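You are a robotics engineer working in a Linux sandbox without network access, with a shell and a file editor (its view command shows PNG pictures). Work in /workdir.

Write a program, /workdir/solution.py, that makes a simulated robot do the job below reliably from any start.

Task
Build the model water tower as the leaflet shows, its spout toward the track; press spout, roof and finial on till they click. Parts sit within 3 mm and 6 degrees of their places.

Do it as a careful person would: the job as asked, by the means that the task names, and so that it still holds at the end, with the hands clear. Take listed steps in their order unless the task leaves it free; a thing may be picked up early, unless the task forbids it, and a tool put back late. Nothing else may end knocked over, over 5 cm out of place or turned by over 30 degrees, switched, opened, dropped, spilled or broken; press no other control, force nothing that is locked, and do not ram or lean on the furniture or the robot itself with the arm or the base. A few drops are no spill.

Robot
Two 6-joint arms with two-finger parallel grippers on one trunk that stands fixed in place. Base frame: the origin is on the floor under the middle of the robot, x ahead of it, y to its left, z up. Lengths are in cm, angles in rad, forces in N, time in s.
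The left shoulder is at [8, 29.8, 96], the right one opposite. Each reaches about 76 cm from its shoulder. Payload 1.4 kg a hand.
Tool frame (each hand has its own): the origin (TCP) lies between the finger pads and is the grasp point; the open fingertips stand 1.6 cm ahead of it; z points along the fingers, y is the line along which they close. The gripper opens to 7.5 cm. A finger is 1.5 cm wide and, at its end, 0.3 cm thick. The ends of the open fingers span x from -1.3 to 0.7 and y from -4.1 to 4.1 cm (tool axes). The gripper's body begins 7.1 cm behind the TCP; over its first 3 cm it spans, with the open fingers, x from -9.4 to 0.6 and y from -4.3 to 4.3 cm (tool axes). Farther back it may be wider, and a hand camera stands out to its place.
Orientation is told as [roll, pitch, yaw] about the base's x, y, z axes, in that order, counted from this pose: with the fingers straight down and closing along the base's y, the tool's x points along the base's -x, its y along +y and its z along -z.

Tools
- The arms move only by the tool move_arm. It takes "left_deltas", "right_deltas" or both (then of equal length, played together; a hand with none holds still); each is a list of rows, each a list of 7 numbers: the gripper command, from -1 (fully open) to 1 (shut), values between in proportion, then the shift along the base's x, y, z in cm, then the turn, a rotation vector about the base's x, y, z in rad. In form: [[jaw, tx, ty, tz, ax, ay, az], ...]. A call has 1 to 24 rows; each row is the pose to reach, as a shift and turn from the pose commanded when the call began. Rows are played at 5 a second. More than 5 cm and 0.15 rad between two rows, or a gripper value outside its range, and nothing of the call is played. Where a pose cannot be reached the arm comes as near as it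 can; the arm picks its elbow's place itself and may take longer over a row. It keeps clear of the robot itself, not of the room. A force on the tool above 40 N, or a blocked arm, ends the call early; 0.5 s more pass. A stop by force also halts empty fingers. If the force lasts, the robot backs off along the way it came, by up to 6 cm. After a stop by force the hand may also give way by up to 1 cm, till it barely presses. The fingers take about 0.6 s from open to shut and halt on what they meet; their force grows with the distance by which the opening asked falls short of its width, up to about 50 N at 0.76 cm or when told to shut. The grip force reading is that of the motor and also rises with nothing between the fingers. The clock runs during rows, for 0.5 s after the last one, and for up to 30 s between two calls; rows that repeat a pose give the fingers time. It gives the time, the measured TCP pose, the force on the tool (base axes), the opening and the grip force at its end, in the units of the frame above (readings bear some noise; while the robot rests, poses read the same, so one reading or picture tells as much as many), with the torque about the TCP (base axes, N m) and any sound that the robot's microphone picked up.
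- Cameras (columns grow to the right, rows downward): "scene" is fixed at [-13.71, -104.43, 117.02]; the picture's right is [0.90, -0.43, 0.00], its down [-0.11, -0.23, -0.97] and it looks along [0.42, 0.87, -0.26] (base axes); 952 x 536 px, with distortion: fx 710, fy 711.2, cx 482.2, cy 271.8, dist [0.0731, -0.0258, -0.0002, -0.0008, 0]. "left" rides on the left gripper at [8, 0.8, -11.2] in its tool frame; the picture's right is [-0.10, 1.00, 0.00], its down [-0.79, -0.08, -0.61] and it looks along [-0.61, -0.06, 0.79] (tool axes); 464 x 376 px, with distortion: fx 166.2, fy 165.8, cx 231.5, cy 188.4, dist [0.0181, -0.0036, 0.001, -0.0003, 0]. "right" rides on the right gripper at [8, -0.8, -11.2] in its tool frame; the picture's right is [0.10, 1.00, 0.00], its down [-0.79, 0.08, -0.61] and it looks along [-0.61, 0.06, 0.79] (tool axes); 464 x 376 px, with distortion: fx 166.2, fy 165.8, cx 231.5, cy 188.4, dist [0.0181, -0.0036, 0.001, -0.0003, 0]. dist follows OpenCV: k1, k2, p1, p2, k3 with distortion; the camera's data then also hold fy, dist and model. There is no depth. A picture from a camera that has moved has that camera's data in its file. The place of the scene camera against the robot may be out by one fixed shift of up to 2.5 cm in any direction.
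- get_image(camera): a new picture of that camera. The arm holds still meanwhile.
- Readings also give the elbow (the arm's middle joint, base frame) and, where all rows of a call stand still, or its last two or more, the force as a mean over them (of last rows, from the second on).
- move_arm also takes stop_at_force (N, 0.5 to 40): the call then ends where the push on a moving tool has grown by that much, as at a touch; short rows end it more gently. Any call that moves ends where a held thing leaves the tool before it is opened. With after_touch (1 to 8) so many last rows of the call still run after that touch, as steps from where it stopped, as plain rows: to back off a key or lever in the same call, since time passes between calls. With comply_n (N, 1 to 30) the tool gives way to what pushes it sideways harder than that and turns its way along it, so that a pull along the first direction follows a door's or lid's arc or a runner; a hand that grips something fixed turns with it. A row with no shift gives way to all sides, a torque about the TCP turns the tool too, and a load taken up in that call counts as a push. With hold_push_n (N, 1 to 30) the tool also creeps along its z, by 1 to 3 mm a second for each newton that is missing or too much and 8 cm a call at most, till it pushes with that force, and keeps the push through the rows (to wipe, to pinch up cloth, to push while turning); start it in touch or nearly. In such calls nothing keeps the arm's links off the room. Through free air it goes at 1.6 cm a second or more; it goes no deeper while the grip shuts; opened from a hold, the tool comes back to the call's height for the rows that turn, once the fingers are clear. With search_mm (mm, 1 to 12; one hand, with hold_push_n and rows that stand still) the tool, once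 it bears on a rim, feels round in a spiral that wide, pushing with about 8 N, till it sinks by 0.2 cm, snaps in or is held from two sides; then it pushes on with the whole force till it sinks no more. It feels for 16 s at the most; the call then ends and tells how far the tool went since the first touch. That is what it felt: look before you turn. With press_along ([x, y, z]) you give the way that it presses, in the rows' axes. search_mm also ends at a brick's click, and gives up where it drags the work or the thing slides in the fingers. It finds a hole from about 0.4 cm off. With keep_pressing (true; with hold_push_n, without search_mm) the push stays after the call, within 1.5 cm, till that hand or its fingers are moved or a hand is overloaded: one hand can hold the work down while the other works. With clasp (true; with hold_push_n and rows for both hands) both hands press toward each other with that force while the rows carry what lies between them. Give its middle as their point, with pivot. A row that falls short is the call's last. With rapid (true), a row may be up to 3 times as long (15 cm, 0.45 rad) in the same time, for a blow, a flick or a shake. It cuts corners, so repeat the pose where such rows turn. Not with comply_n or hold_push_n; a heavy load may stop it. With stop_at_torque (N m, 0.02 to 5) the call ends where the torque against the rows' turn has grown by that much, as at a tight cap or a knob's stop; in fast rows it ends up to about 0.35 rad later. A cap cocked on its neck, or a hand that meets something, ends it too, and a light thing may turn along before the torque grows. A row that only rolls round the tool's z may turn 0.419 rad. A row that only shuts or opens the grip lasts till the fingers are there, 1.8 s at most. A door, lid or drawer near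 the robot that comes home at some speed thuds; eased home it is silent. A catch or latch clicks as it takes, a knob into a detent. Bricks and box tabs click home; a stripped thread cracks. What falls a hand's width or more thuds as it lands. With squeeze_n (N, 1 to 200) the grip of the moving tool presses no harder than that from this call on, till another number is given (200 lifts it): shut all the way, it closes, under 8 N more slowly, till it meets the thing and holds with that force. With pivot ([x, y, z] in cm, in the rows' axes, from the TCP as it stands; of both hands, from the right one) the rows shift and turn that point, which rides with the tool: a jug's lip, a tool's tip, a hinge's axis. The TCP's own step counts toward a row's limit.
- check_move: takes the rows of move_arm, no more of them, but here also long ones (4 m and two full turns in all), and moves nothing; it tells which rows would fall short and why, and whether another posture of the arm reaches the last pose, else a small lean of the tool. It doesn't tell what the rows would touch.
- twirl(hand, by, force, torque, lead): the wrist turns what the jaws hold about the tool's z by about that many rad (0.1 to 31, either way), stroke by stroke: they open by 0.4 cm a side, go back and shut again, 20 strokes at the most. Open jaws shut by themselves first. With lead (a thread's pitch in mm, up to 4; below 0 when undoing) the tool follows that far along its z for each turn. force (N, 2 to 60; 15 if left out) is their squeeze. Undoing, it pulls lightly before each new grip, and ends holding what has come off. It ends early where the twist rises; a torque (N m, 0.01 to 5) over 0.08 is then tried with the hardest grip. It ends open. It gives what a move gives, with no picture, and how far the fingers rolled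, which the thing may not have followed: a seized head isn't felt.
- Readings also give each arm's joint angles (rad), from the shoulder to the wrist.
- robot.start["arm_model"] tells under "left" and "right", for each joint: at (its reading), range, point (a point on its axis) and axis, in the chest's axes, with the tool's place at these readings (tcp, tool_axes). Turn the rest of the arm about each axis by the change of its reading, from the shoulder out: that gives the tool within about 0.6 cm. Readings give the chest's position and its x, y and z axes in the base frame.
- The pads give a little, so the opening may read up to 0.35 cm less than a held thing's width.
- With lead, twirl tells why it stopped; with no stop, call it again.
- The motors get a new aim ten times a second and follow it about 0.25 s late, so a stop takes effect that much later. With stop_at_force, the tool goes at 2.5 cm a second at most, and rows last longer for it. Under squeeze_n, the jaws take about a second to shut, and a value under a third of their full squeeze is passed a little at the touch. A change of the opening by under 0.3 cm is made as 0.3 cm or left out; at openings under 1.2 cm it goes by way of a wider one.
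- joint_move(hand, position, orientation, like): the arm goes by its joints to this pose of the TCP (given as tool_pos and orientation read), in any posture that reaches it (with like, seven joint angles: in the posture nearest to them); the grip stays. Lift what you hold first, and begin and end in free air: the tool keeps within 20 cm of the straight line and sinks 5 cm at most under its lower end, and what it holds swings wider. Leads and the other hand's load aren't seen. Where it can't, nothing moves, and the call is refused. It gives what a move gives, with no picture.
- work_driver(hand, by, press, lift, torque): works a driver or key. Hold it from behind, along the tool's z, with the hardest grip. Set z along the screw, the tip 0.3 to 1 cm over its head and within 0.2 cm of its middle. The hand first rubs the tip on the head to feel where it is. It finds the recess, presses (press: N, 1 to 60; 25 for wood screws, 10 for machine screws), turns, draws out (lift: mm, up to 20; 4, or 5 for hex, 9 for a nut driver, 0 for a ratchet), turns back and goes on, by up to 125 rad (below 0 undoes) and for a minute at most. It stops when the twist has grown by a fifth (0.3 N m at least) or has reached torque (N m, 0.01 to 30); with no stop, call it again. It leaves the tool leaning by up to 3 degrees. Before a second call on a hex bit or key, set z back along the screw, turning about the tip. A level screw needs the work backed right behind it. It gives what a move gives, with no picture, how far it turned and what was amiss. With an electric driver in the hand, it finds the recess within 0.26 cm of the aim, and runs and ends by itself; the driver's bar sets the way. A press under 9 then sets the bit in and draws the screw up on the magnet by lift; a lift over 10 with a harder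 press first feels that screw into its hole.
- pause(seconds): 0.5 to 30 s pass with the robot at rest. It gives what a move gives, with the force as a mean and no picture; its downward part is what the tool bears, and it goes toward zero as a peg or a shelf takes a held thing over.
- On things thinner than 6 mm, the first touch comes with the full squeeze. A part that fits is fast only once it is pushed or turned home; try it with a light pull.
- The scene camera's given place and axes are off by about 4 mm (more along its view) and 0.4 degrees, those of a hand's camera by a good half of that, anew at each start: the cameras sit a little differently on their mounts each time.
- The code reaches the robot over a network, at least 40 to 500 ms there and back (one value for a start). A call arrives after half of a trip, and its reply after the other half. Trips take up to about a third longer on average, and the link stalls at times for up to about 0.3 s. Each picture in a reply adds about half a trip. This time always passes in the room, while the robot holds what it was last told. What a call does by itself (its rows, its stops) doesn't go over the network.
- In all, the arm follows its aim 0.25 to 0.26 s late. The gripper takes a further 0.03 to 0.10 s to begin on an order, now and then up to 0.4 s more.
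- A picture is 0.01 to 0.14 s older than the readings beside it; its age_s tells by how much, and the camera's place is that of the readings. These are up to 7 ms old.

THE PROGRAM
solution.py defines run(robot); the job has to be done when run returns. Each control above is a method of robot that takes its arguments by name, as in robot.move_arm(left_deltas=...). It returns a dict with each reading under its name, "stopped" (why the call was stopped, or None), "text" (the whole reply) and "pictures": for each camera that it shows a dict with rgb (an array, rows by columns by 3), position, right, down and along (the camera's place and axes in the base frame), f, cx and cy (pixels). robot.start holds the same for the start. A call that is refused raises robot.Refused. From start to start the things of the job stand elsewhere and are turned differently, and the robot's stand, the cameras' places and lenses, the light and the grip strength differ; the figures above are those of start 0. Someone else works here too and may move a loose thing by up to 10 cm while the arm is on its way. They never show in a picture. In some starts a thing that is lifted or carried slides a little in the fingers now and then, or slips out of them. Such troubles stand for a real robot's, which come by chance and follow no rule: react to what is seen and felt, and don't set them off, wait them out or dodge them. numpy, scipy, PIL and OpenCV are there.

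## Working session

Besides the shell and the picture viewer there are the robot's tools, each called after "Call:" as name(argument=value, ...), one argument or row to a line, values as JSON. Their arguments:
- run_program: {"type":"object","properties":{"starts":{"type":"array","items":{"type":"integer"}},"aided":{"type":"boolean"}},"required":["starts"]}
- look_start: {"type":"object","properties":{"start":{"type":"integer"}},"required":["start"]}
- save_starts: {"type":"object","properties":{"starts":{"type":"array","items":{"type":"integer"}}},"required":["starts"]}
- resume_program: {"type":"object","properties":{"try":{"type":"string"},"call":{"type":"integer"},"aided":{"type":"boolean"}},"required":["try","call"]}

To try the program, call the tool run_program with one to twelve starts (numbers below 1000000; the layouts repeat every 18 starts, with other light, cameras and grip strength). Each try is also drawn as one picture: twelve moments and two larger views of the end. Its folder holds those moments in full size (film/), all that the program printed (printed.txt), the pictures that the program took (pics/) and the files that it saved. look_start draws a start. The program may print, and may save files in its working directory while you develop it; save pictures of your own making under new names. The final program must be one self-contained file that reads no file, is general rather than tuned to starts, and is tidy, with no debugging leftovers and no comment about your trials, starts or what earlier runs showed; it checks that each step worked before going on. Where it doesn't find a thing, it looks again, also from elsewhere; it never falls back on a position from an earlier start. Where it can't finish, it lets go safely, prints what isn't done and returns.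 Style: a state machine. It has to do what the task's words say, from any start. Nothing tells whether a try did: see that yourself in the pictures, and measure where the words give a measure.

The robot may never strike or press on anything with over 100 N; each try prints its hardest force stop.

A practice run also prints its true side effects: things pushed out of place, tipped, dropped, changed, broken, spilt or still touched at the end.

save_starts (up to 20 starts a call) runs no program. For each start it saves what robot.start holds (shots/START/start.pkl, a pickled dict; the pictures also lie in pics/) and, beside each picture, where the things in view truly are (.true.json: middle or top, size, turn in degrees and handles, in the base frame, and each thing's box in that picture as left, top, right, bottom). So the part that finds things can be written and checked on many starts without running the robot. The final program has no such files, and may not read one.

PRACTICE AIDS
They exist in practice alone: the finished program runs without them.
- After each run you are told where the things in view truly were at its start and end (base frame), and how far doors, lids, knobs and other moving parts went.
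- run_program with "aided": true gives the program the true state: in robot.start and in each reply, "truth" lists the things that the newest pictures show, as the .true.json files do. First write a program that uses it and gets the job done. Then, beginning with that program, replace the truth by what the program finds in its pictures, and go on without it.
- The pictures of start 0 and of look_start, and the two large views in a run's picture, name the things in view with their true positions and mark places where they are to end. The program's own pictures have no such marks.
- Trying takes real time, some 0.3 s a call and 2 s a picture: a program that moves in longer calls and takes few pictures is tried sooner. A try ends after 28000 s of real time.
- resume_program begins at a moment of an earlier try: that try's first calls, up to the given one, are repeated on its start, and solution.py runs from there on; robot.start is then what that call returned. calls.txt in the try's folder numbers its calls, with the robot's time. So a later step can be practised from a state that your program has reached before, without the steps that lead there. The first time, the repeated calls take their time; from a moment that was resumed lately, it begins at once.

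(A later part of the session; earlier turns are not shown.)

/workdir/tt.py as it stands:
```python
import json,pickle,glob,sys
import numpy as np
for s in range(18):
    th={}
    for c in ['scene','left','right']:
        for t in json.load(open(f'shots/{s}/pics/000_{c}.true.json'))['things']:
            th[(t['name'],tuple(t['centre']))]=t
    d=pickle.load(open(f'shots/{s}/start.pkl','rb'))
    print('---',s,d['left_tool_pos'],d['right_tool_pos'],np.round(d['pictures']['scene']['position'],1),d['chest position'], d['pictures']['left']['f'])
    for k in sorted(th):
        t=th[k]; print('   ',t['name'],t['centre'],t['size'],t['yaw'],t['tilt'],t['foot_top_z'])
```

View /workdir/m.png

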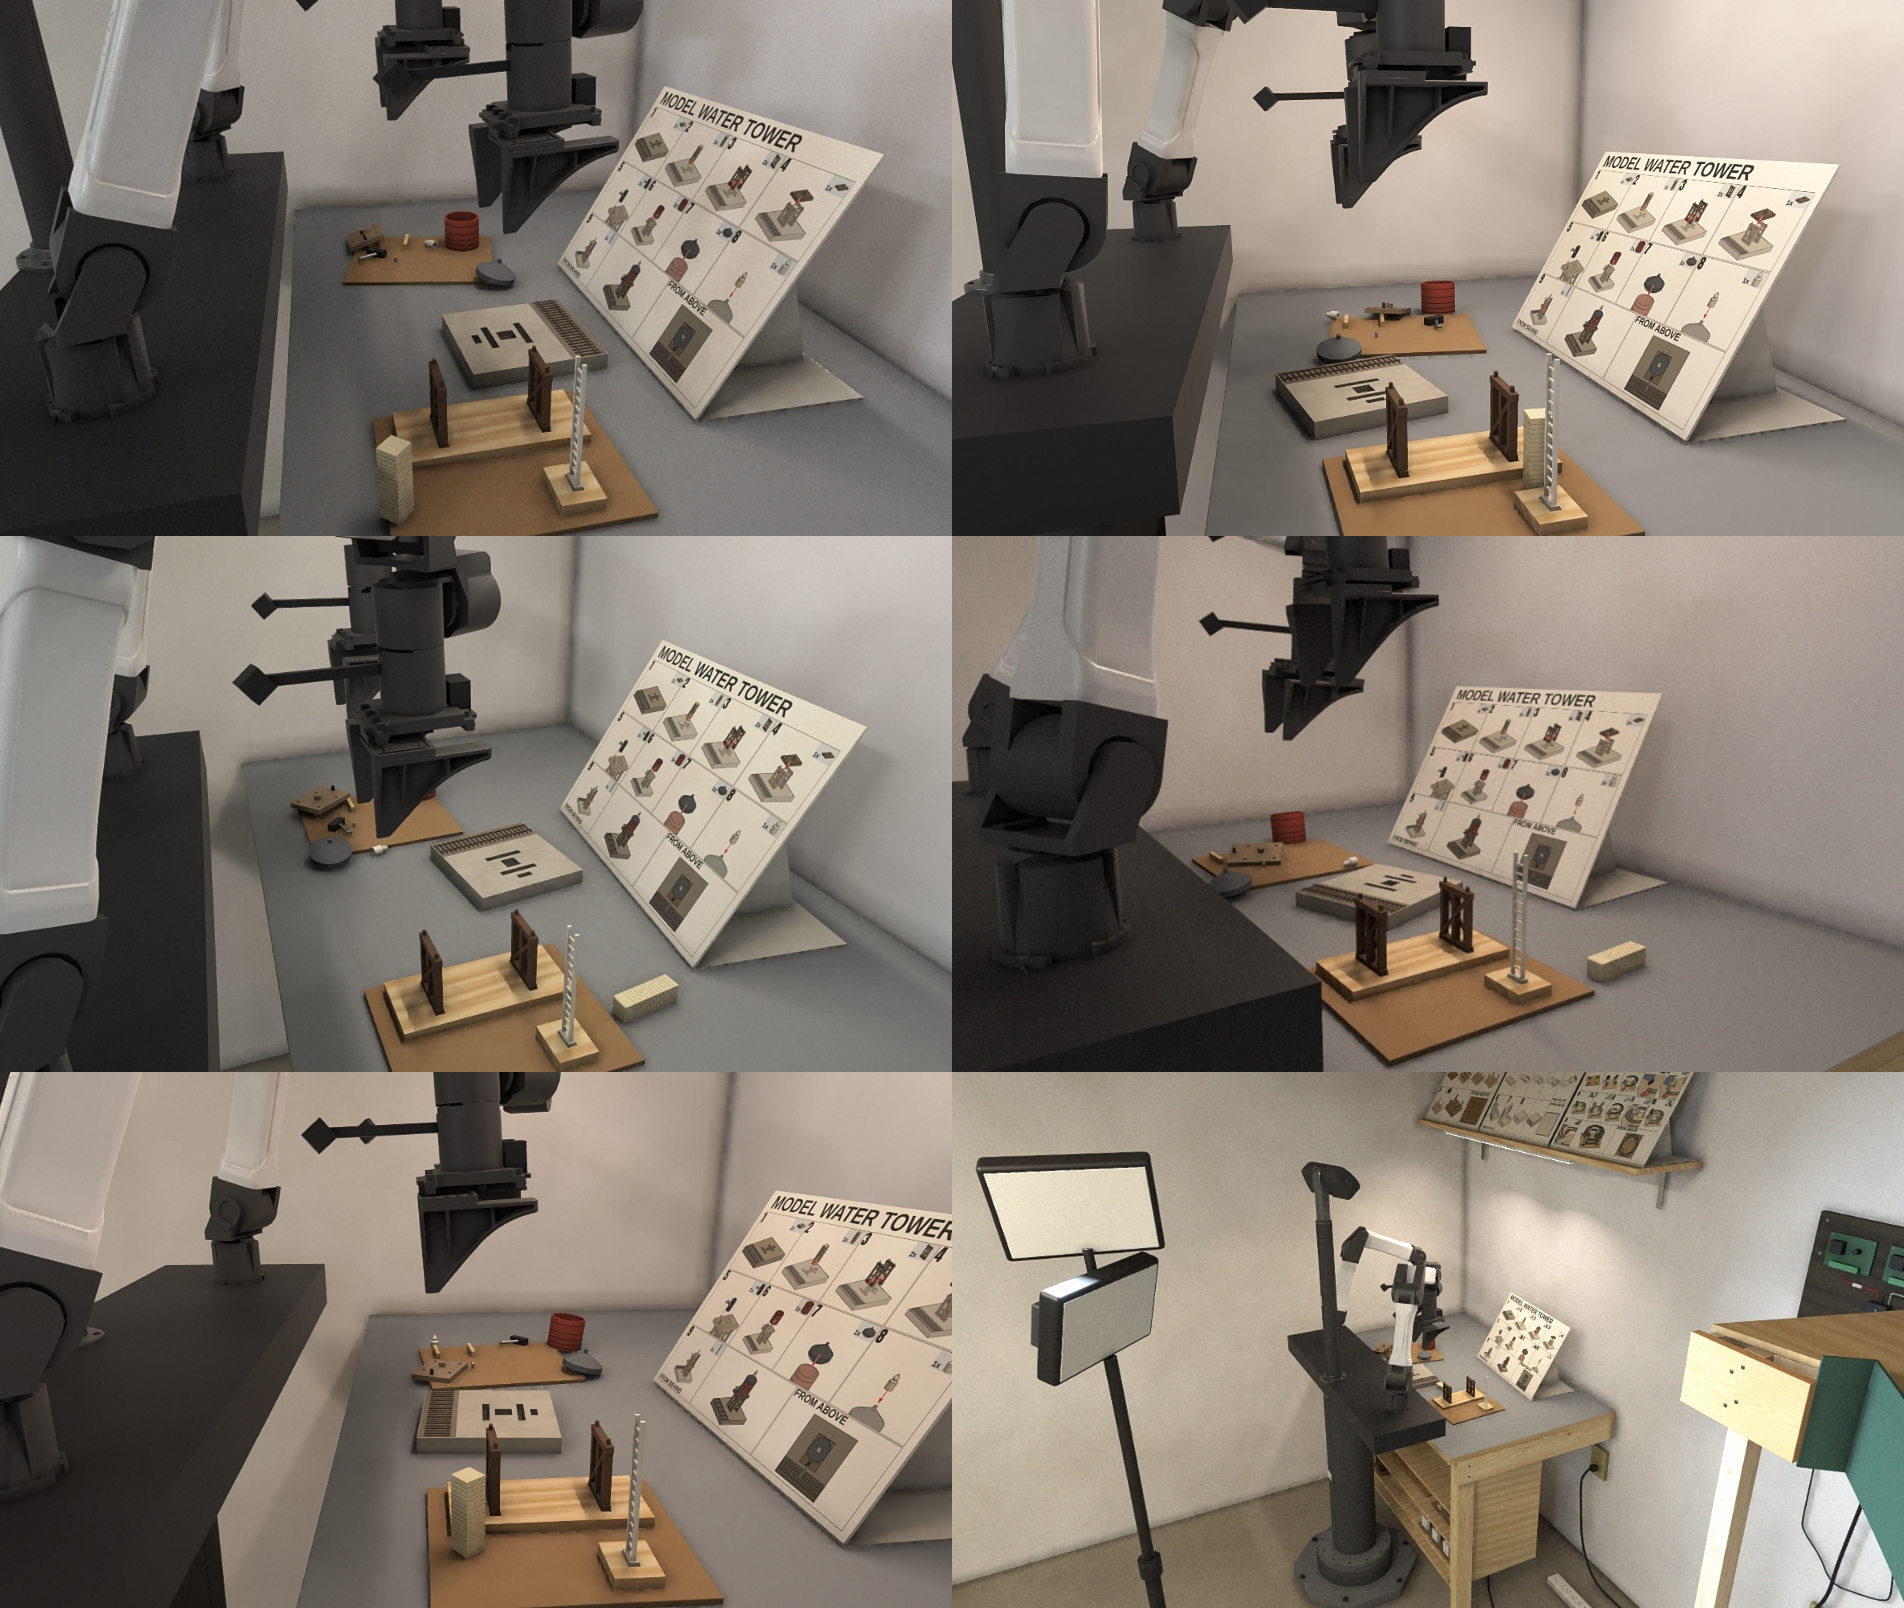

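Call:
look_start(
  start=4,
)

```text
time_s: 0.0
left_tool_pos: [32.58, 6.91, 94.25]
left_orientation: [0.002, 0.005, -0.004]
left_force: [-0.1, -0.4, 0.8]
left_wrist_torque: [-0.01, 0.02, 0.01]
left_grip_width: 7.5
left_grasp_force: 0.1
left_joint angles: [0.641, 0.454, 0.0, 1.415, 1.278, 1.569, 0.637]
left_elbow: [16.9, 21.91, 119.69]
right_tool_pos: [30.56, -24.99, 99.84]
right_orientation: [0.004, 0.0, 0.002]
right_force: [-0.6, -0.4, 0.1]
right_wrist_torque: [0.01, -0.03, 0.01]
right_grip_width: 7.5
right_grasp_force: 0.1
right_joint angles: [0.169, 0.084, 0.0, 1.667, 1.391, 1.567, 0.168]
right_elbow: [10.12, -29.29, 122.29]
chest position: [-0.01, 0.01, 96.01]
chest axes: [[1.0, -0.0002, 0.0], [0.0002, 1.0, 0.0], [0.0, 0.0, 1.0]]
pictures: runs/002_start4/pics/000_scene.png, runs/002_start4/pics/000_right.png, runs/002_start4/pics/000_left.png
```

View /workdir/runs/002_start4/pics/000_scene.png

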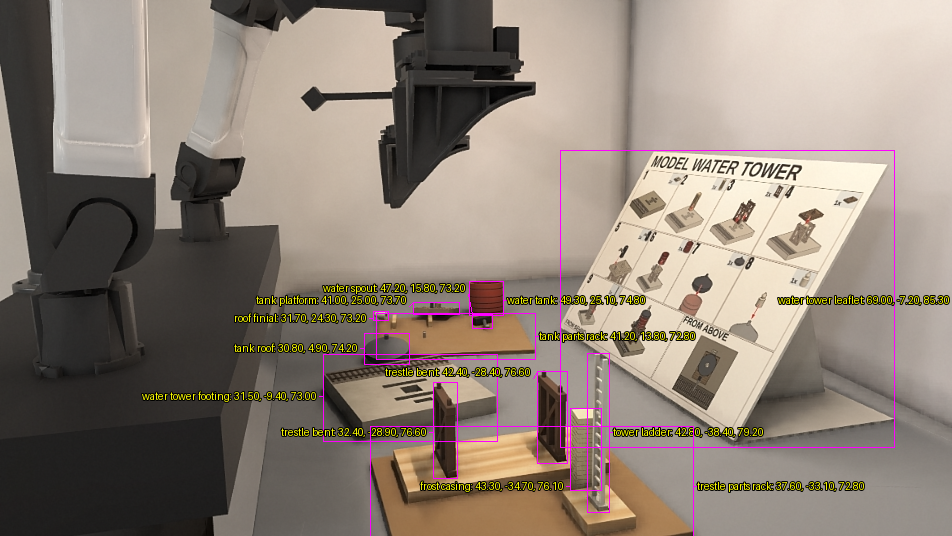

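```bash
cd /workdir; python3 -c "
from PIL import Image
im=Image.open(f'shots/13/pics/000_scene.png').crop((640,100,952,480)); im.resize((im.width*4,im.height*4),Image.LANCZOS).save('m.png')
"
```

```text
(no output)
```

View /workdir/m.png

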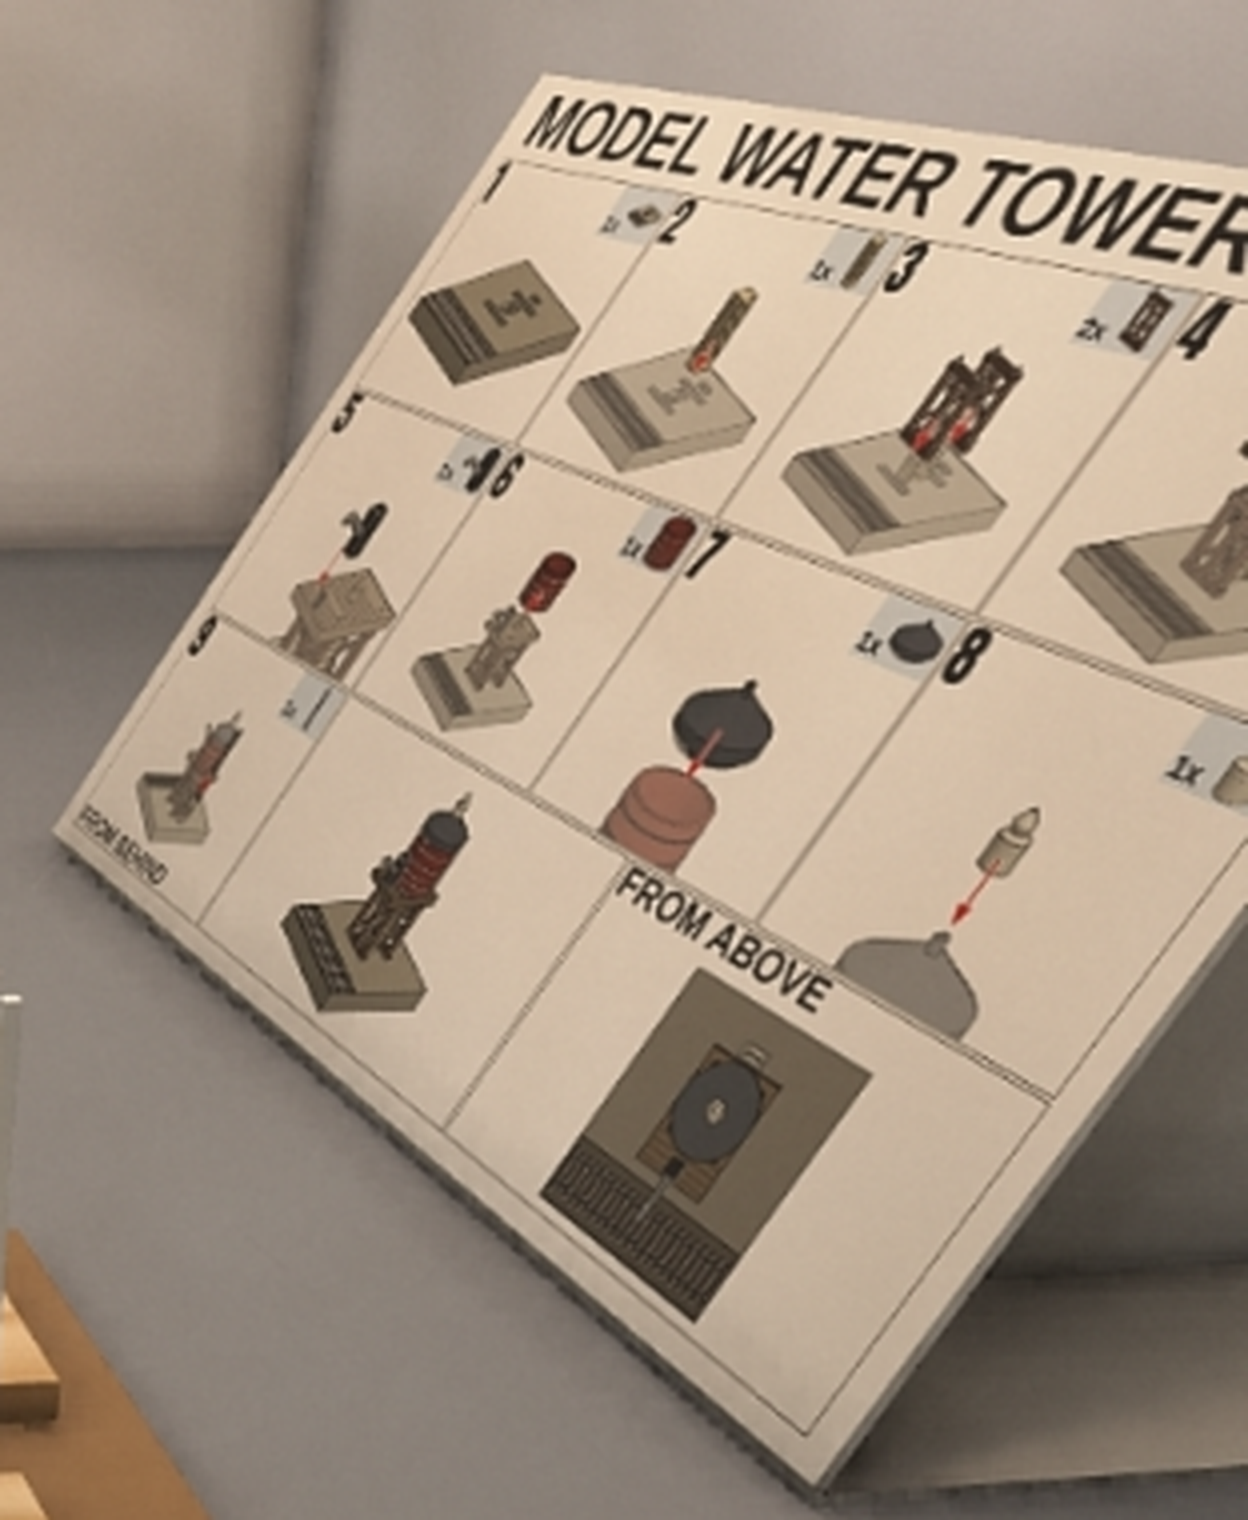

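```bash
cd /workdir; cat > solution.py <<'E'
import numpy as np, time, os, pickle, sys
from scipy.spatial.transform import Rotation as Ro
def run(robot):
    print(os.getcwd(), os.listdir('.'), sys.version, os.path.exists('/workdir/tt.py'), os.cpu_count())
    print([a for a in dir(robot) if not a.startswith('_')])
    print(robot.start.keys())
    print(robot.start.get('truth'))
    t=time.time()
    r=robot.move_arm(left_deltas=[[-1,0,0,2,0,0,0]])
    print(time.time()-t, r['text'], r.keys(), r['pictures'].keys())
    t=time.time()
    r=robot.get_image(camera='left')
    print(time.time()-t, r['text'], r.keys(), r['pictures'].keys())
    t=time.time()
    r=robot.check_move(left_deltas=[[-1,10,0,0,0,-0.8,0],[-1,60,0,0,0,-0.8,0]])
    print(time.time()-t, r['text'], r.keys())
    t=time.time()
    r=robot.joint_move(hand='left',position=[52,2,92],orientation=[0,-0.9,0])
    print(time.time()-t, r['text'], r.keys())
    r=robot.get_image(camera='left')
    r=robot.joint_move(hand='left',position=[52,-10,92],orientation=[0,-0.9,0])
    r=robot.get_image(camera='left')
    r=robot.get_image(camera='scene')
    t=time.time()
    r=robot.pause(seconds=1)
    print(time.time()-t, r['text'], r.keys())
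E
```

```text
(no output)
```

Call:
run_program(
  starts=[4],
  aided=true,
)

```text
start 4: the program ran to its end; ended at 8 s after 9 calls; force stops 0; side effects: none; picture: runs/003_start4/film.png
truly, at the start (base frame, cm): water tower footing middle [31.5, -9.4, 73.0], turned -167.0 degrees; frost casing middle [43.3, -34.7, 76.1], turned -96.0 degrees; trestle bent middle [32.4, -28.9, 76.6], turned -88.0 degrees; trestle bent middle [42.4, -28.4, 76.6], turned -88.0 degrees; tank platform middle [41.0, 25.0, 73.7], turned -25.0 degrees; water tank middle [49.3, 25.1, 74.8], turned 83.0 degrees; tower ladder middle [42.8, -38.4, 79.2], turned -88.0 degrees; water spout middle [47.2, 15.8, 73.2], turned -86.0 degrees; tank roof middle [30.8, 4.9, 74.2], turned 4.0 degrees; roof finial middle [31.7, 24.3, 73.2], turned 54.0 degrees; tank parts rack middle [41.2, 13.8, 72.8], turned -98.0 degrees; trestle parts rack middle [37.6, -33.1, 72.8], turned -88.0 degrees; water tower leaflet middle [69.0, -7.2, 85.3], turned -86.0 degrees
truly, at the end (base frame, cm): water tower footing middle [31.5, -9.4, 73.0], turned -167.0 degrees; frost casing middle [43.3, -34.7, 76.1], turned -96.0 degrees; trestle bent middle [32.4, -28.9, 76.6], turned -88.0 degrees; trestle bent middle [42.4, -28.4, 76.6], turned -88.0 degrees; tank platform middle [41.0, 25.0, 73.7], turned -25.0 degrees; water tank middle [49.3, 25.1, 74.8], turned 83.0 degrees; tower ladder middle [42.8, -38.4, 79.2], turned -88.0 degrees; water spout middle [47.2, 15.8, 73.2], turned -86.0 degrees; tank roof middle [30.8, 4.9, 74.2], turned 4.0 degrees; roof finial middle [31.7, 24.3, 73.2], turned 54.0 degrees; water tower leaflet middle [69.0, -7.2, 85.3], turned -86.0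 degrees; trestle parts rack middle [37.6, -33.1, 72.8], turned -88.0 degrees; tank parts rack middle [41.2, 13.8, 72.8], turned -98.0 degrees
d; short by 28.5 cm and 0.0 rad; no clear posture reaches the last pose from here) dict_keys(['stopped', 'text', 'left hand would fall short', 'truth', 'pictures'])
1.5267353057861328 time_s: 3.0
left_tool_pos: [52.01, 1.97, 92.19]
left_orientation: [-0.011, -0.897, 0.007]
left_force: [1.6, -0.5, 0.6]
left_wrist_torque: [0.01, 0.07, 0.02]
left_grip_width: 7.5
left_grasp_force: 0.1
left_joint angles: [0.663, 0.557, 0.0, 1.541, 0.262, 2.068, 0.457]
left_elbow: [18.61, 20.22, 118.39]
right_tool_pos: [30.56, -25.0, 99.84]
right_orientation: [0.005, 0.0, 0.0]
right_force: [0.9, 1.1, 0.5]
right_wrist_torque: [0.01, 0.01, 0.03]
right_grip_width: 7.5
right_grasp_force: 0.1
right_joint angles: [0.169, 0.082, 0.0, 1.667, 1.391, 1.567, 0.168]
right_elbow: [10.12, -29.29, 122.29]
chest position: [-0.01, 0.01, 96.01]
chest axes: [[1.0, 0.0, 0.0], [0.0, 1.0, 0.0], [0.0, 0.0, 1.0]] dict_keys(['stopped', 'text', 'time_s', 'left_tool_pos', 'left_orientation', 'left_force', 'left_wrist_torque', 'left_grip_width', 'left_grasp_force', 'left_joint angles', 'left_elbow', 'right_tool_pos', 'right_orientation', 'right_force', 'right_wrist_torque', 'right_grip_width', 'right_grasp_force', 'right_joint angles', 'right_elbow', 'chest position', 'chest axes', 'truth', 'pictures'])
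1.5663433074951172 time_s: 7.7
left_tool_pos: [51.92, -10.03, 92.05]
left_orientation: [0.003, -0.897, -0.007]
left_force: [-3.3, 3.2, -0.9]
left_mean force: [-2.78, 3.2, -0.25]
left_wrist_torque: [0.02, 0.02, -0.02]
left_grip_width: 7.5
left_grasp_force: 0.0
left_joint angles: [0.843, 0.96, 0.0, 0.838, 0.649, 2.192, 0.606]
left_elbow: [21.71, 12.39, 111.21]
right_tool_pos: [30.56, -25.0, 99.84]
right_orientation: [0.005, 0.0, 0.0]
right_force: [0.4, 0.7, 0.1]
right_mean force: [0.49, 0.02, -0.03]
right_wrist_torque: [0.02, 0.0, -0.02]
right_grip_width: 7.5
right_grasp_force: 0.0
right_joint angles: [0.169, 0.082, 0.0, 1.667, 1.391, 1.567, 0.168]
right_elbow: [10.12, -29.29, 122.29]
chest position: [-0.01, 0.01, 96.01]
chest axes: [[1.0, 0.0, 0.0], [0.0, 1.0, 0.0], [0.0, 0.0, 1.0]] dict_keys(['stopped', 'text', 'time_s', 'left_tool_pos', 'left_orientation', 'left_force', 'left_mean force', 'left_wrist_torque', 'left_grip_width', 'left_grasp_force', 'left_joint angles', 'left_elbow', 'right_tool_pos', 'right_orientation', 'right_force', 'right_mean force', 'right_wrist_torque', 'right_grip_width', 'right_grasp_force', 'right_joint angles', 'right_elbow', 'chest position', 'chest axes', 'truth', 'pictures'])
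```

```bash
cd /workdir; ls -R runs/003_start4 | head -60; cut -c1-1500 runs/003_start4/printed.txt | head -90; cat runs/003_start4/calls.txt
```

```text
runs/003_start4:
calls.txt
film
film.png
pics
printed.txt
solution.py

runs/003_start4/film:
00_0s.png
01_0s.png
02_5s.png
03_5s.png
04_5s.png
05_5s.png
06_6s.png
07_6s.png
08_6s.png
09_6s.png
10_8s.png
11_8s.png

runs/003_start4/pics:
000_left.json
000_left.png
000_right.json
000_right.png
000_scene.json
000_scene.png
002_left.json
002_left.png
005_left.json
005_left.png
007_left.json
007_left.png
009_scene.json
009_scene.png
/workdir/runs/003_start4 ['.link', 'solution.py', 'printed.txt', 'pics'] 3.13.15 (main, Aug  5 2026, 12:25:43) [GCC 15.3.0] True 2
['Refused', 'start']
dict_keys(['stopped', 'text', 'time_s', 'left_tool_pos', 'left_orientation', 'left_force', 'left_wrist_torque', 'left_grip_width', 'left_grasp_force', 'left_joint angles', 'left_elbow', 'right_tool_pos', 'right_orientation', 'right_force', 'right_wrist_torque', 'right_grip_width', 'right_grasp_force', 'right_joint angles', 'right_elbow', 'chest position', 'chest axes', 'truth', 'pictures', 'arm_model'])
[{'name': 'water tower footing', 'centre': [31.5, -9.4, 73.0], 'size': [15.0, 16.0, 2.0], 'yaw': -167.0, 'tilt': 0, 'foot_top_z': [72.0, 74.0]}, {'name': 'frost casing', 'centre': [43.3, -34.7, 76.1], 'size': [2.0, 2.0, 6.9], 'yaw': -96.0, 'tilt': 0, 'foot_top_z': [72.6, 79.5]}, {'name': 'trestle bent', 'centre': [32.4, -28.9, 76.6], 'size': [5.2, 0.8, 7.6], 'yaw': -88.0, 'tilt': 0, 'foot_top_z': [72.8, 80.4]}, {'name': 'trestle bent', 'centre': [42.4, -28.4, 76.6], 'size': [5.2, 0.8, 7.6], 'yaw': -88.0, 'tilt': 0, 'foot_top_z': [72.8, 80.4]}, {'name': 'tank platform', 'centre': [41.0, 25.0, 73.7], 'size': [5.8, 7.7, 1.7], 'yaw': -25.0, 'tilt': 13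, 'foot_top_z': [72.0, 75.4]}, {'name': 'water tank', 'centre': [49.3, 25.1, 74.8], 'size': [5.6, 5.5, 5.0], 'yaw': 83.0, 'tilt': 6, 'foot_top_z': [72.0, 77.6]}, {'name': 'tower ladder', 'centre': [42.8, -38.4, 79.2], 'size': [2.0, 0.8, 12.8], 'yaw': -88.0, 'tilt': 0, 'foot_top_z': [72.8, 85.6]}, {'name': 'water spout', 'centre': [47.2, 15.8, 73.2], 'size': [1.2, 4.2, 3.3], 'yaw': -86.0, 'tilt': 90, 'foot_top_z': [72.6, 73.8]}, {'name': 'tank roof', 'centre': [30.8, 4.9, 74.2], 'size': [5.9, 5.9, 3.5], 'yaw': 4.0, 'tilt': 13, 'foot_top_z': [71.7, 76.7]}, {'name': 'roof finial', 'centre': [31.7, 24.3, 73.2], 'size': [1.3, 1.3, 2.3], 'yaw': 54.0, 'tilt': 90, 'foot_top_z': [72.5, 74.0]}, {'name': 'tank parts rack', 'centre': [41.2, 13.8, 72.8], 'size': [19.0, 22.0, 1.6], 'yaw': -98.0, 'tilt': 0, 'foot_top_z': [72.0, 73.6]}, {'name': 'tr
0.8896808624267578 time_s: 0.9
left_tool_pos: [32.55, 6.91, 96.07]
left_orientation: [0.004, 0.009, -0.003]
left_force: [-0.9, 0.7, -1.4]
left_wrist_torque: [-0.06, -0.03, 0.02]
left_grip_width: 7.5
left_grasp_force: 0.1
left_joint angles: [0.641, 0.456, 0.0, 1.342, 1.354, 1.569, 0.637]
left_elbow: [16.9, 21.91, 119.69]
right_tool_pos: [30.56, -24.99, 99.85]
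right_orientation: [0.005, 0.0, 0.002]
right_force: [0.8, 0.1, 1.2]
right_wrist_torque: [0.02, -0.02, 0.0]
right_grip_width: 7.5
right_grasp_force: 0.1
right_joint angles: [0.169, 0.082, 0.0, 1.667, 1.391, 1.567, 0.168]
right_elbow: [10.12, -29.29, 122.29]
left joints allow a turn about the tool's z of: [2.793, -1.396]
chest position: [-0.01, 0.01, 96.01]
chest axes: [[1.0, 0.0, 0.0], [0.0, 1.0, 0.0], [0.0, 0.0, 1.0]] dict_keys(['stopped', 'text', 'time_s', 'left_tool_pos', 'left_orientation', 'left_force', 'left_wrist_torque', 'left_grip_width', 'left_grasp_force', 'left_joint angles', 'left_elbow', 'right_tool_pos', 'right_orientation', 'right_force', 'right_wrist_torque', 'right_grip_width', 'right_grasp_force', 'right_joint angles', 'right_elbow', "left joints allow a turn about the tool's z of", 'chest position', 'chest axes', 'truth', 'pictures']) dict_keys([])
0.9299640655517578 taken dict_keys(['stopped', 'text', 'taken', 'truth', 'pictures']) dict_keys(['left'])
0.6374537944793701 left hand would fall short: row 2 (row 2: the arm is stretched; short by 28.5 cm and 0.0 rad; no clear posture reaches the last pose from here) dict_keys(['stopped', 'text', 'left hand would fall short', 'truth', 'pictures'])
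1.5267353057861328 time_s: 3.0
left_tool_pos: [52.01, 1.97, 92.19]
left_orientation: [-0.011, -0.897, 0.007]
left_force: [1.6, -0.5, 0.6]
left_wrist_torque: [0.01, 0.07, 0.02]
left_grip_width: 7.5
left_grasp_force: 0.1
left_joint angles: [0.663, 0.557, 0.0, 1.541, 0.262, 2.068, 0.457]
left_elbow: [18.61, 20.22, 118.39]
right_tool_pos: [30.56, -25.0, 99.84]
right_orientation: [0.005, 0.0, 0.0]
right_force: [0.9, 1.1, 0.5]
right_wrist_torque: [0.01, 0.01, 0.03]
right_grip_width: 7.5
right_grasp_force: 0.1
right_joint angles: [0.169, 0.082, 0.0, 1.667, 1.391, 1.567, 0.168]
right_elbow: [10.12, -29.29, 122.29]
chest position: [-0.01, 0.01, 96.01]
chest axes: [[1.0, 0.0, 0.0], [0.0, 1.0, 0.0], [0.0, 0.0, 1.0]] dict_keys(['stopped', 'text', 'time_s', 'left_tool_pos', 'left_orientation', 'left_force', 'left_wrist_torque', 'left_grip_width', 'left_grasp_force', 'left_joint angles', 'left_elbow', 'right_tool_pos', 'right_orientation', 'right_force', 'right_wrist_torque', 'right_grip_width', 'right_grasp_force', 'right_joint angles', 'right_elbow', 'chest position', 'chest axes', 'truth', 'pictures'])
1.5663433074951172 time_s: 7.7
left_tool_pos: [51.92, -10.03, 92.05]
left_orientation: [0.003, -0.897, -0.007]
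left_force: [-3.3, 3.2, -0.9]
left_mean force: [-2.78, 3.2, -0.25]
left_wrist_torque: [0.02, 0.02, -0.02]
left_grip_width: 7.5
left_grasp_force: 0.0
left_joint angles: [0.843, 0.96, 0.0, 0.838, 0.649, 2.192, 0.606]
left_elbow: [21.71, 12.39, 111.21]
right_tool_pos: [30.56, -25.0, 99.84]
right_orientation: [0.005, 0.0, 0.0]
right_force: [0.4, 0.7, 0.1]
right_mean force: [0.49, 0.02, -0.03]
right_wrist_torque: [0.02, 0.0, -0.02]
right_grip_width: 7.5
right_grasp_force: 0.0
right_joint angles: [0.169, 0.082, 0.0, 1.667, 1.391, 1.567, 0.168]
right_elbow: [10.12, -29.29, 122.29]
chest position: [-0.01, 0.01, 96.01]
chest axes: [[1.0, 0.0, 0.0], [0.0, 1.0, 0.0], [0.0, 0.0, 1.0]] dict_keys(['stopped', 'text', 'time_s', 'left_tool_pos', 'left_orientation', 'left_force', 'left_mean force', 'left_wrist_torque', 'left_grip_width', 'left_grasp_force', 'left_joint angles', 'left_elbow', 'right_tool_pos', 'right_orientation', 'right_force', 'right_mean force', 'right_wrist_torque', 'right_grip_width', 'right_grasp_force', 'right_joint angles', 'right_elbow', 'chest position', 'chest axes', 'truth', 'pictures'])
1 0.9 s move_arm
2 1.2 s get_image
3 1.7 s check_move
4 3.0 s joint_move
5 3.4 s get_image
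6 5.0 s joint_move
7 5.3 s get_image
8 5.7 s get_image
9 7.7 s pause
```

View /workdir/runs/003_start4/film.png

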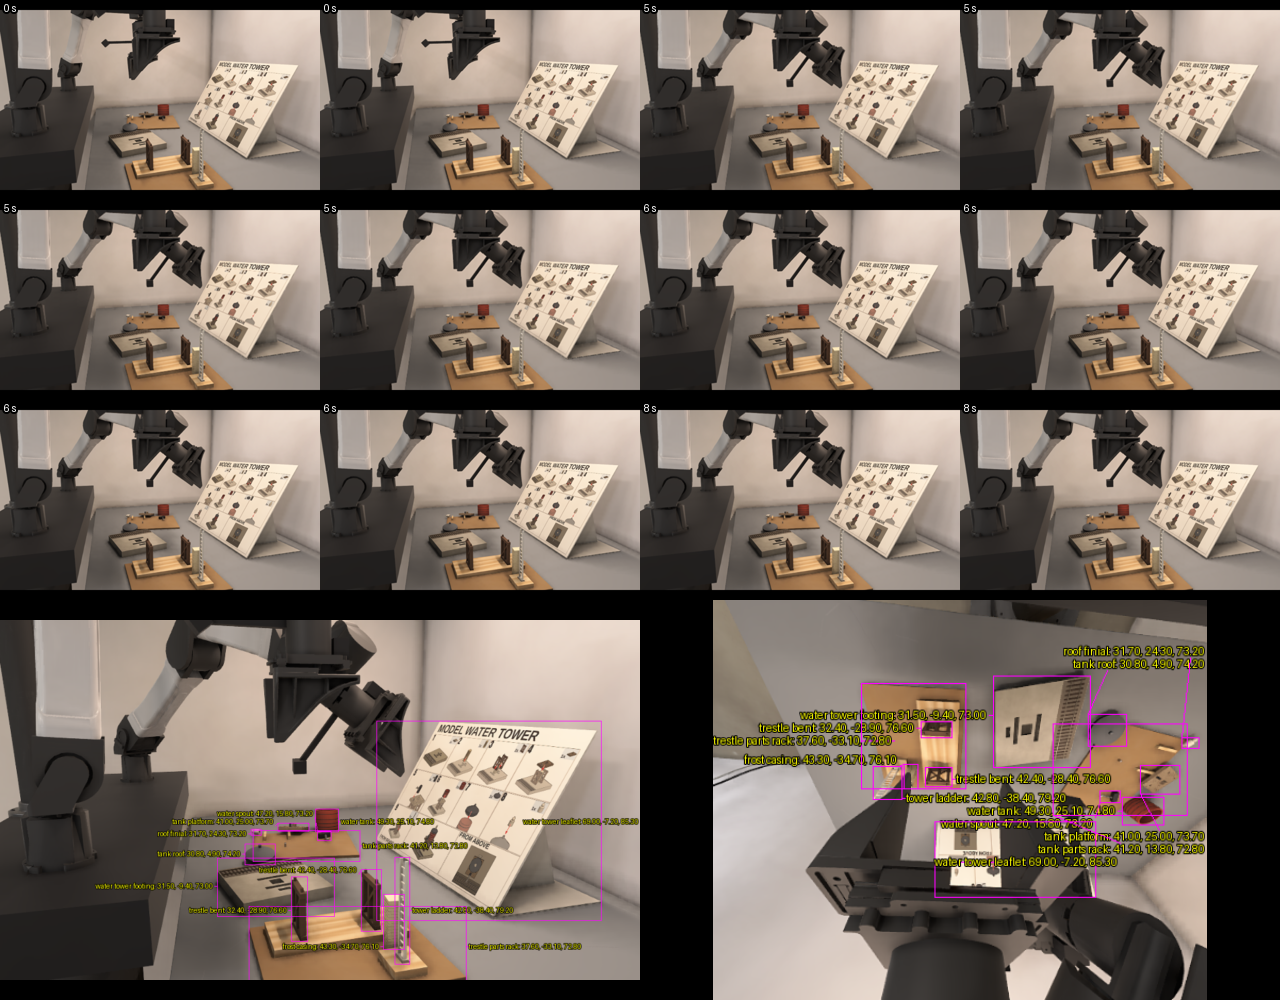

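```bash
cd /workdir; python3 -c "
from PIL import Image
W=Image.new('RGB',(464*4,376*2))
for i,s in enumerate(['005','007']):
    W.paste(Image.open(f'runs/003_start4/pics/{s}_left.png').rotate(180).resize((928,752),Image.LANCZOS),(i*928,0))
W.save('m.png')
"
```

```text
(no output)
```

View /workdir/m.png

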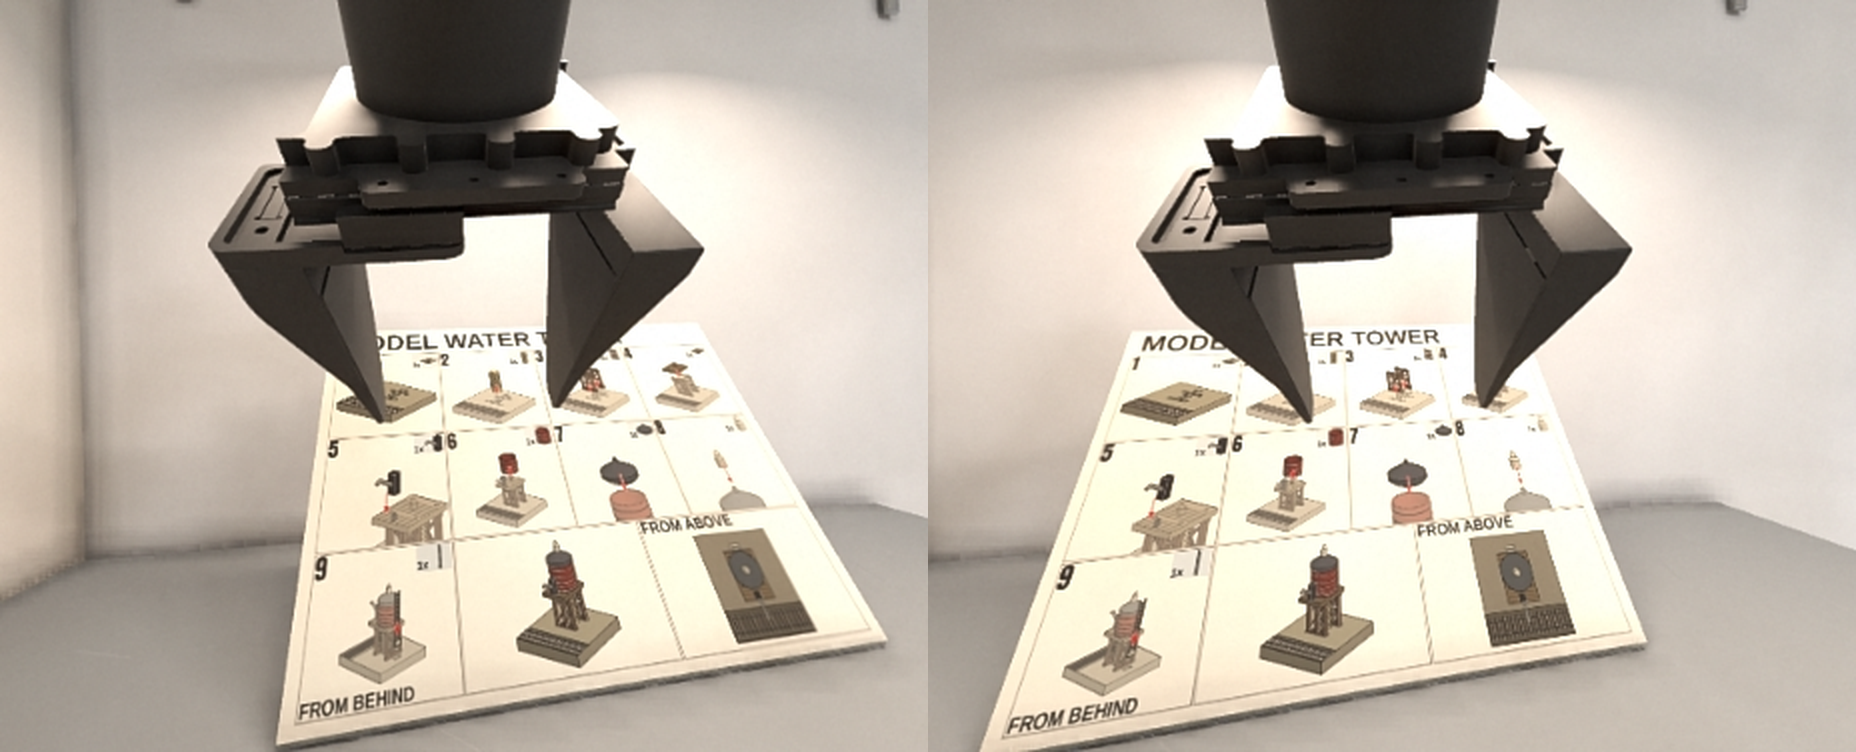

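```bash
mkdir -p /workdir/src /workdir/dev; cd /workdir; cat > src/a_geom.py <<'E'
import math

import cv2
import numpy as np

# ----------------------------------------------------------------------------
# Rigid motions (4 x 4 matrices, cm and rad)
# ----------------------------------------------------------------------------
X, Y, Z = np.eye(3)
HAND_DOWN = np.diag([-1.0, 1.0, -1.0])


def unit(v):
    v = np.asarray(v, float)
    return v / np.maximum(np.linalg.norm(v, axis=-1, keepdims=True), 1e-12)


def norm(v):
    return float(np.linalg.norm(v))


def wrap(a):
    return (a + np.pi) % (2 * np.pi) - np.pi


def rot(v):
    return cv2.Rodrigues(np.asarray(v, float))[0]


def rotvec(R):
    w = 0.5 * np.array([R[2, 1] - R[1, 2], R[0, 2] - R[2, 0], R[1, 0] - R[0, 1]])
    s, c = norm(w), 0.5 * (R[0, 0] + R[1, 1] + R[2, 2] - 1)
    if s > 1e-4:
        return w * (math.atan2(s, c) / s)
    return w if c > 0 else cv2.Rodrigues(np.array(R))[0].ravel()


def pose(R=None, p=(0, 0, 0)):
    T = np.eye(4)
    if R is not None:
        T[:3, :3] = R
    T[:3, 3] = p
    return T


def inv(T):
    return pose(T[:3, :3].T, -T[:3, :3].T @ T[:3, 3])


def apply(T, pts):
    return np.asarray(pts, float) @ T[:3, :3].T + T[:3, 3]


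def shifted(T, d):
    return pose(T[:3, :3], T[:3, 3] + d)


def nudged(T, d):
    """T shifted by d[:3] and turned about its own origin by d[3:], both in the parent's axes."""
    return pose(rot(d[3:6]) @ T[:3, :3], T[:3, 3] + d[:3])


def gap(A, B):
    """The nudge that takes A to B."""
    return np.r_[B[:3, 3] - A[:3, 3], rotvec(B[:3, :3] @ A[:3, :3].T)]


def between(A, B, s):
    return nudged(A, s * gap(A, B))


def yaw_of(T):
    return math.atan2(T[1, 0], T[0, 0])


def angle(a, b):
    return math.acos(float(np.clip(unit(a) @ unit(b), -1, 1)))


def turn_onto(a, b):
    """The shortest rotation that takes direction a to direction b."""
    axis = np.cross(unit(a), unit(b))
    if norm(axis) < 1e-9:
        axis = np.cross(a, X if abs(unit(a)[0]) < 0.9 else Y)
    return rot(unit(axis) * angle(a, b))


def tool_axes(closing, fingers):
    y, z = unit(closing), unit(fingers)
    return np.column_stack([np.cross(y, z), y, z])


def from_rpy(rpy):
    return rot(Z * rpy[2]) @ rot(Y * rpy[1]) @ rot(X * rpy[0]) @ HAND_DOWN


def to_rpy(R):
    M = R @ HAND_DOWN
    return [math.atan2(M[2, 1], M[2, 2]), -math.asin(float(np.clip(M[2, 0], -1, 1))),
            math.atan2(M[1, 0], M[0, 0])]


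# ----------------------------------------------------------------------------
# Arm kinematics: base turn, three parallel pitch joints, wrist yaw, wrist roll
# ----------------------------------------------------------------------------
REAL_JOINTS = [0, 1, 3, 4, 5, 6]


class Kinematics:
    def __init__(self, model, chest):
        self.at = np.array(model["at"])[REAL_JOINTS]
        self.limits = np.array(model["range"])[REAL_JOINTS]
        self.points = apply(chest, np.array(model["point"])[REAL_JOINTS])
        self.axes = unit(np.array(model["axis"])[REAL_JOINTS] @ chest[:3, :3].T)
        u, _, vt = np.linalg.svd(np.array(model["tool_axes"]).T)
        self.tool = chest @ pose(u @ vt, model["tcp"])
        p, a = self.points, self.axes
        wrist = p[5] + a[5] * ((p[4] - p[5]) @ a[5])
        self.wrist_in_tool = apply(inv(self.tool), wrist)
        out = unit(np.cross(a[1], Z))
        self.azimuth = math.atan2(out[1], out[0])
        flat = [np.array([(v - p[0]) @ out, v[2]]) for v in (p[1], p[2], p[3], wrist)]
        self.shoulder = flat[0]
        self.lengths = [norm(flat[i + 1] - flat[i]) for i in range(3)]
        self.slopes = [math.atan2(*(flat[i + 1] - flat[i])[::-1]) for i in range(3)]
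        self.sense = np.sign([a[0, 2], 1, 1, 1, a[4] @ out if abs(a[4] @ out) > 0.1 else 1, 1])
        hand = unit(wrist - p[3])
        self.yaw_sense = np.sign(a[4] @ np.cross(hand, a[1]))
        along = a[5] * np.sign(a[5] @ self.tool[:3, 2])
        self.roll_sense = np.sign(a[5] @ along)
        self.yaw_at = math.asin(along @ a[1])
        across = self.tool[:3, :3].T @ np.cross(hand, a[1])
        self.roll_at = math.atan2(across[1], across[0])

    def chain(self, q):
        """The joints' points and axes, and the tool's pose, at the joint angles q."""
        T = np.eye(4)
        points, axes = np.zeros((6, 3)), np.zeros((6, 3))
        for i in range(6):
            points[i], axes[i] = apply(T, self.points[i]), T[:3, :3] @ self.axes[i]
            R = rot(self.axes[i] * (q[i] - self.at[i]))
            T = T @ pose(R, self.points[i] - R @ self.points[i])
        return points, axes, T @ self.tool

    def forward(self, q):
        return self.chain(q)[2]

    def jacobian(self, q):
        points, axes, T = self.chain(q)
        return np.vstack([np.cross(axes, T[:3, 3] - points).T, axes.T])

    def inverse(self, T):
        """The joint angles for the tool pose T with the elbow up, or None beyond reach."""
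        w = apply(T, self.wrist_in_tool)
        dx, dy = w[:2] - self.points[0, :2]
        azimuth = math.atan2(dy, dx)
        out = np.array([math.cos(azimuth), math.sin(azimuth), 0])
        side = np.array([-out[1], out[0], 0])
        along = T[:3, 2]
        slope = math.atan2(along[2], along @ out)
        slope -= 2 * np.pi * (slope > np.pi / 2)
        hand = out * math.cos(slope) + Z * math.sin(slope)
        a, b, c = self.lengths
        r = math.hypot(dx, dy) - c * math.cos(slope) - self.shoulder[0]
        h = w[2] - c * math.sin(slope) - self.shoulder[1]
        d = math.hypot(r, h)
        if not abs(a - b) + 5 < d < a + b:
            return None
        upper = math.atan2(h, r) + math.acos((a * a + d * d - b * b) / (2 * a * d))
        fore = upper - math.acos((d * d - a * a - b * b) / (2 * a * b))
        pitch = np.array(self.slopes) - [upper, fore, slope]
        across = np.array([hand[1] * side[2] - hand[2] * side[1], hand[2] * side[0] - hand[0] * side[2],
                           hand[0] * side[1] - hand[1] * side[0]]) @ T[:3, :3]
        q = self.at + [self.sense[0] * wrap(azimuth - self.azimuth), pitch[0], pitch[1] - pitch[0],
                       pitch[2] - pitch[1],
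                       self.yaw_sense * (math.asin(max(-1.0, min(1.0, along @ side))) - self.yaw_at),
                       -self.roll_sense * (math.atan2(across[1], across[0]) - self.roll_at)]
        q[5] = wrap(q[5])
        return q

    def slack(self, T):
        """How far (rad) the pose keeps from the joints' limits; below zero it is out of reach."""
        q = self.inverse(T)
        if q is None:
            return -1.0
        room = np.minimum(q - self.limits[:, 0], self.limits[:, 1] - q)
        return float((room - [0, 0, 0.25, 0, 0.2, 0]).min())
E
cat > dev/tk.py <<'E'
import sys,pickle; sys.path.insert(0,'/workdir/src')
from a_geom import *
np.set_printoptions(precision=3,suppress=True)
for s in (0,4,7):
  d=pickle.load(open(f'/workdir/shots/{s}/start.pkl','rb'))
  chest=pose(np.array(d['chest axes']).T,d['chest position'])
  for h in ('left','right'):
    k=Kinematics(d['arm_model'][h],chest)
    print(h,k.lengths,k.slopes,k.wrist_in_tool,k.shoulder)
    print(gap(k.tool,pose(from_rpy(d[h+'_orientation']),d[h+'_tool_pos'])))
    rng=np.random.default_rng(0); e=[]
    for i in range(200):
        q=np.array([rng.uniform(-1,1),rng.uniform(0,1.2),rng.uniform(.4,2),rng.uniform(-1,1.4),rng.uniform(.5,2.6),rng.uniform(-2,2)])
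        q2=k.inverse(k.forward(q))
        e.append(np.abs(q2-q) if q2 is not None else np.ones(6)*9)
    print(np.median(e,0),np.percentile(e,90,axis=0))
E
python3 dev/tk.py
```

```text
left [26.39635204553864, 25.22397438434429, 7.400438674793593] [1.2882906902134958, -0.032911144022120385, -1.5665352373247756] [ -4.401  -0.004 -16.626] [ 2.001 96.01 ]
[-0.015 -0.013 -0.02  -0.     0.     0.001]
[0.    0.    0.    0.001 0.    0.   ] [0.    0.001 0.001 0.002 0.    0.   ]
right [26.39668510078877, 25.221934892159034, 7.401791862565919] [1.476735646392275, -0.06824757694893037, -1.5645858883711221] [ -4.403   0.004 -16.628] [ 2.   96.01]
[ 0.008  0.006 -0.01  -0.001  0.001 -0.001]
[0.    0.    0.    0.001 0.    0.   ] [0.    0.    0.001 0.001 0.    0.   ]
left [26.401037737634773, 25.221642755999564, 7.39775819294812] [1.1162254569877776, -0.05871348999749032, -1.5770174691346799] [ -4.394  -0.005 -16.628] [ 2.   96.01]
[ 0.019 -0.013  0.     0.    -0.001 -0.001]
[0.    0.    0.    0.001 0.    0.   ] [0.    0.    0.001 0.001 0.    0.   ]
right [26.40110981817047, 25.217996036419205, 7.405603083000053] [1.4876943278709267, 0.061900107578821424, -1.5685799489804073] [ -4.399   0.001 -16.631] [ 1.999 96.01 ]
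[ 0.005 -0.004  0.    -0.     0.001  0.001]
[0.    0.    0.    0.001 0.    0.   ] [0.    0.001 0.001 0.001 0.    0.   ]
left [26.39701418282967, 25.22726744070383, 7.397050967454803] [1.210271718204758, -0.09766873989601695, -1.5717008800835268] [ -4.403   0.005 -16.629] [ 2.004 96.   ]
[ 0.017  0.007  0.    -0.001  0.001 -0.001]
[0. 0. 0. 0. 0. 0.] [0. 0. 0. 0. 0. 0.]
right [26.398837073218964, 25.22424639890951, 7.4019900370989715] [1.4934933912162605, 0.13680303440722835, -1.5656309633143983] [ -4.4    -0.001 -16.629] [ 2.003 96.   ]
[-0.001 -0.025 -0.01  -0.001  0.    -0.001]
[0. 0. 0. 0. 0. 0.] [0.    0.    0.001 0.001 0.    0.   ]
```

Call:
save_starts(
  starts=[18,19,22,34,36],
)

```text
shots/18: start.pkl, pics/000_scene.true.json, pics/000_right.true.json, pics/000_left.true.json
shots/19: start.pkl, pics/000_scene.true.json, pics/000_right.true.json, pics/000_left.true.json
shots/22: start.pkl, pics/000_scene.true.json, pics/000_right.true.json, pics/000_left.true.json
shots/34: start.pkl, pics/000_scene.true.json, pics/000_right.true.json, pics/000_left.true.json
shots/36: start.pkl, pics/000_scene.true.json, pics/000_right.true.json, pics/000_left.true.json
```

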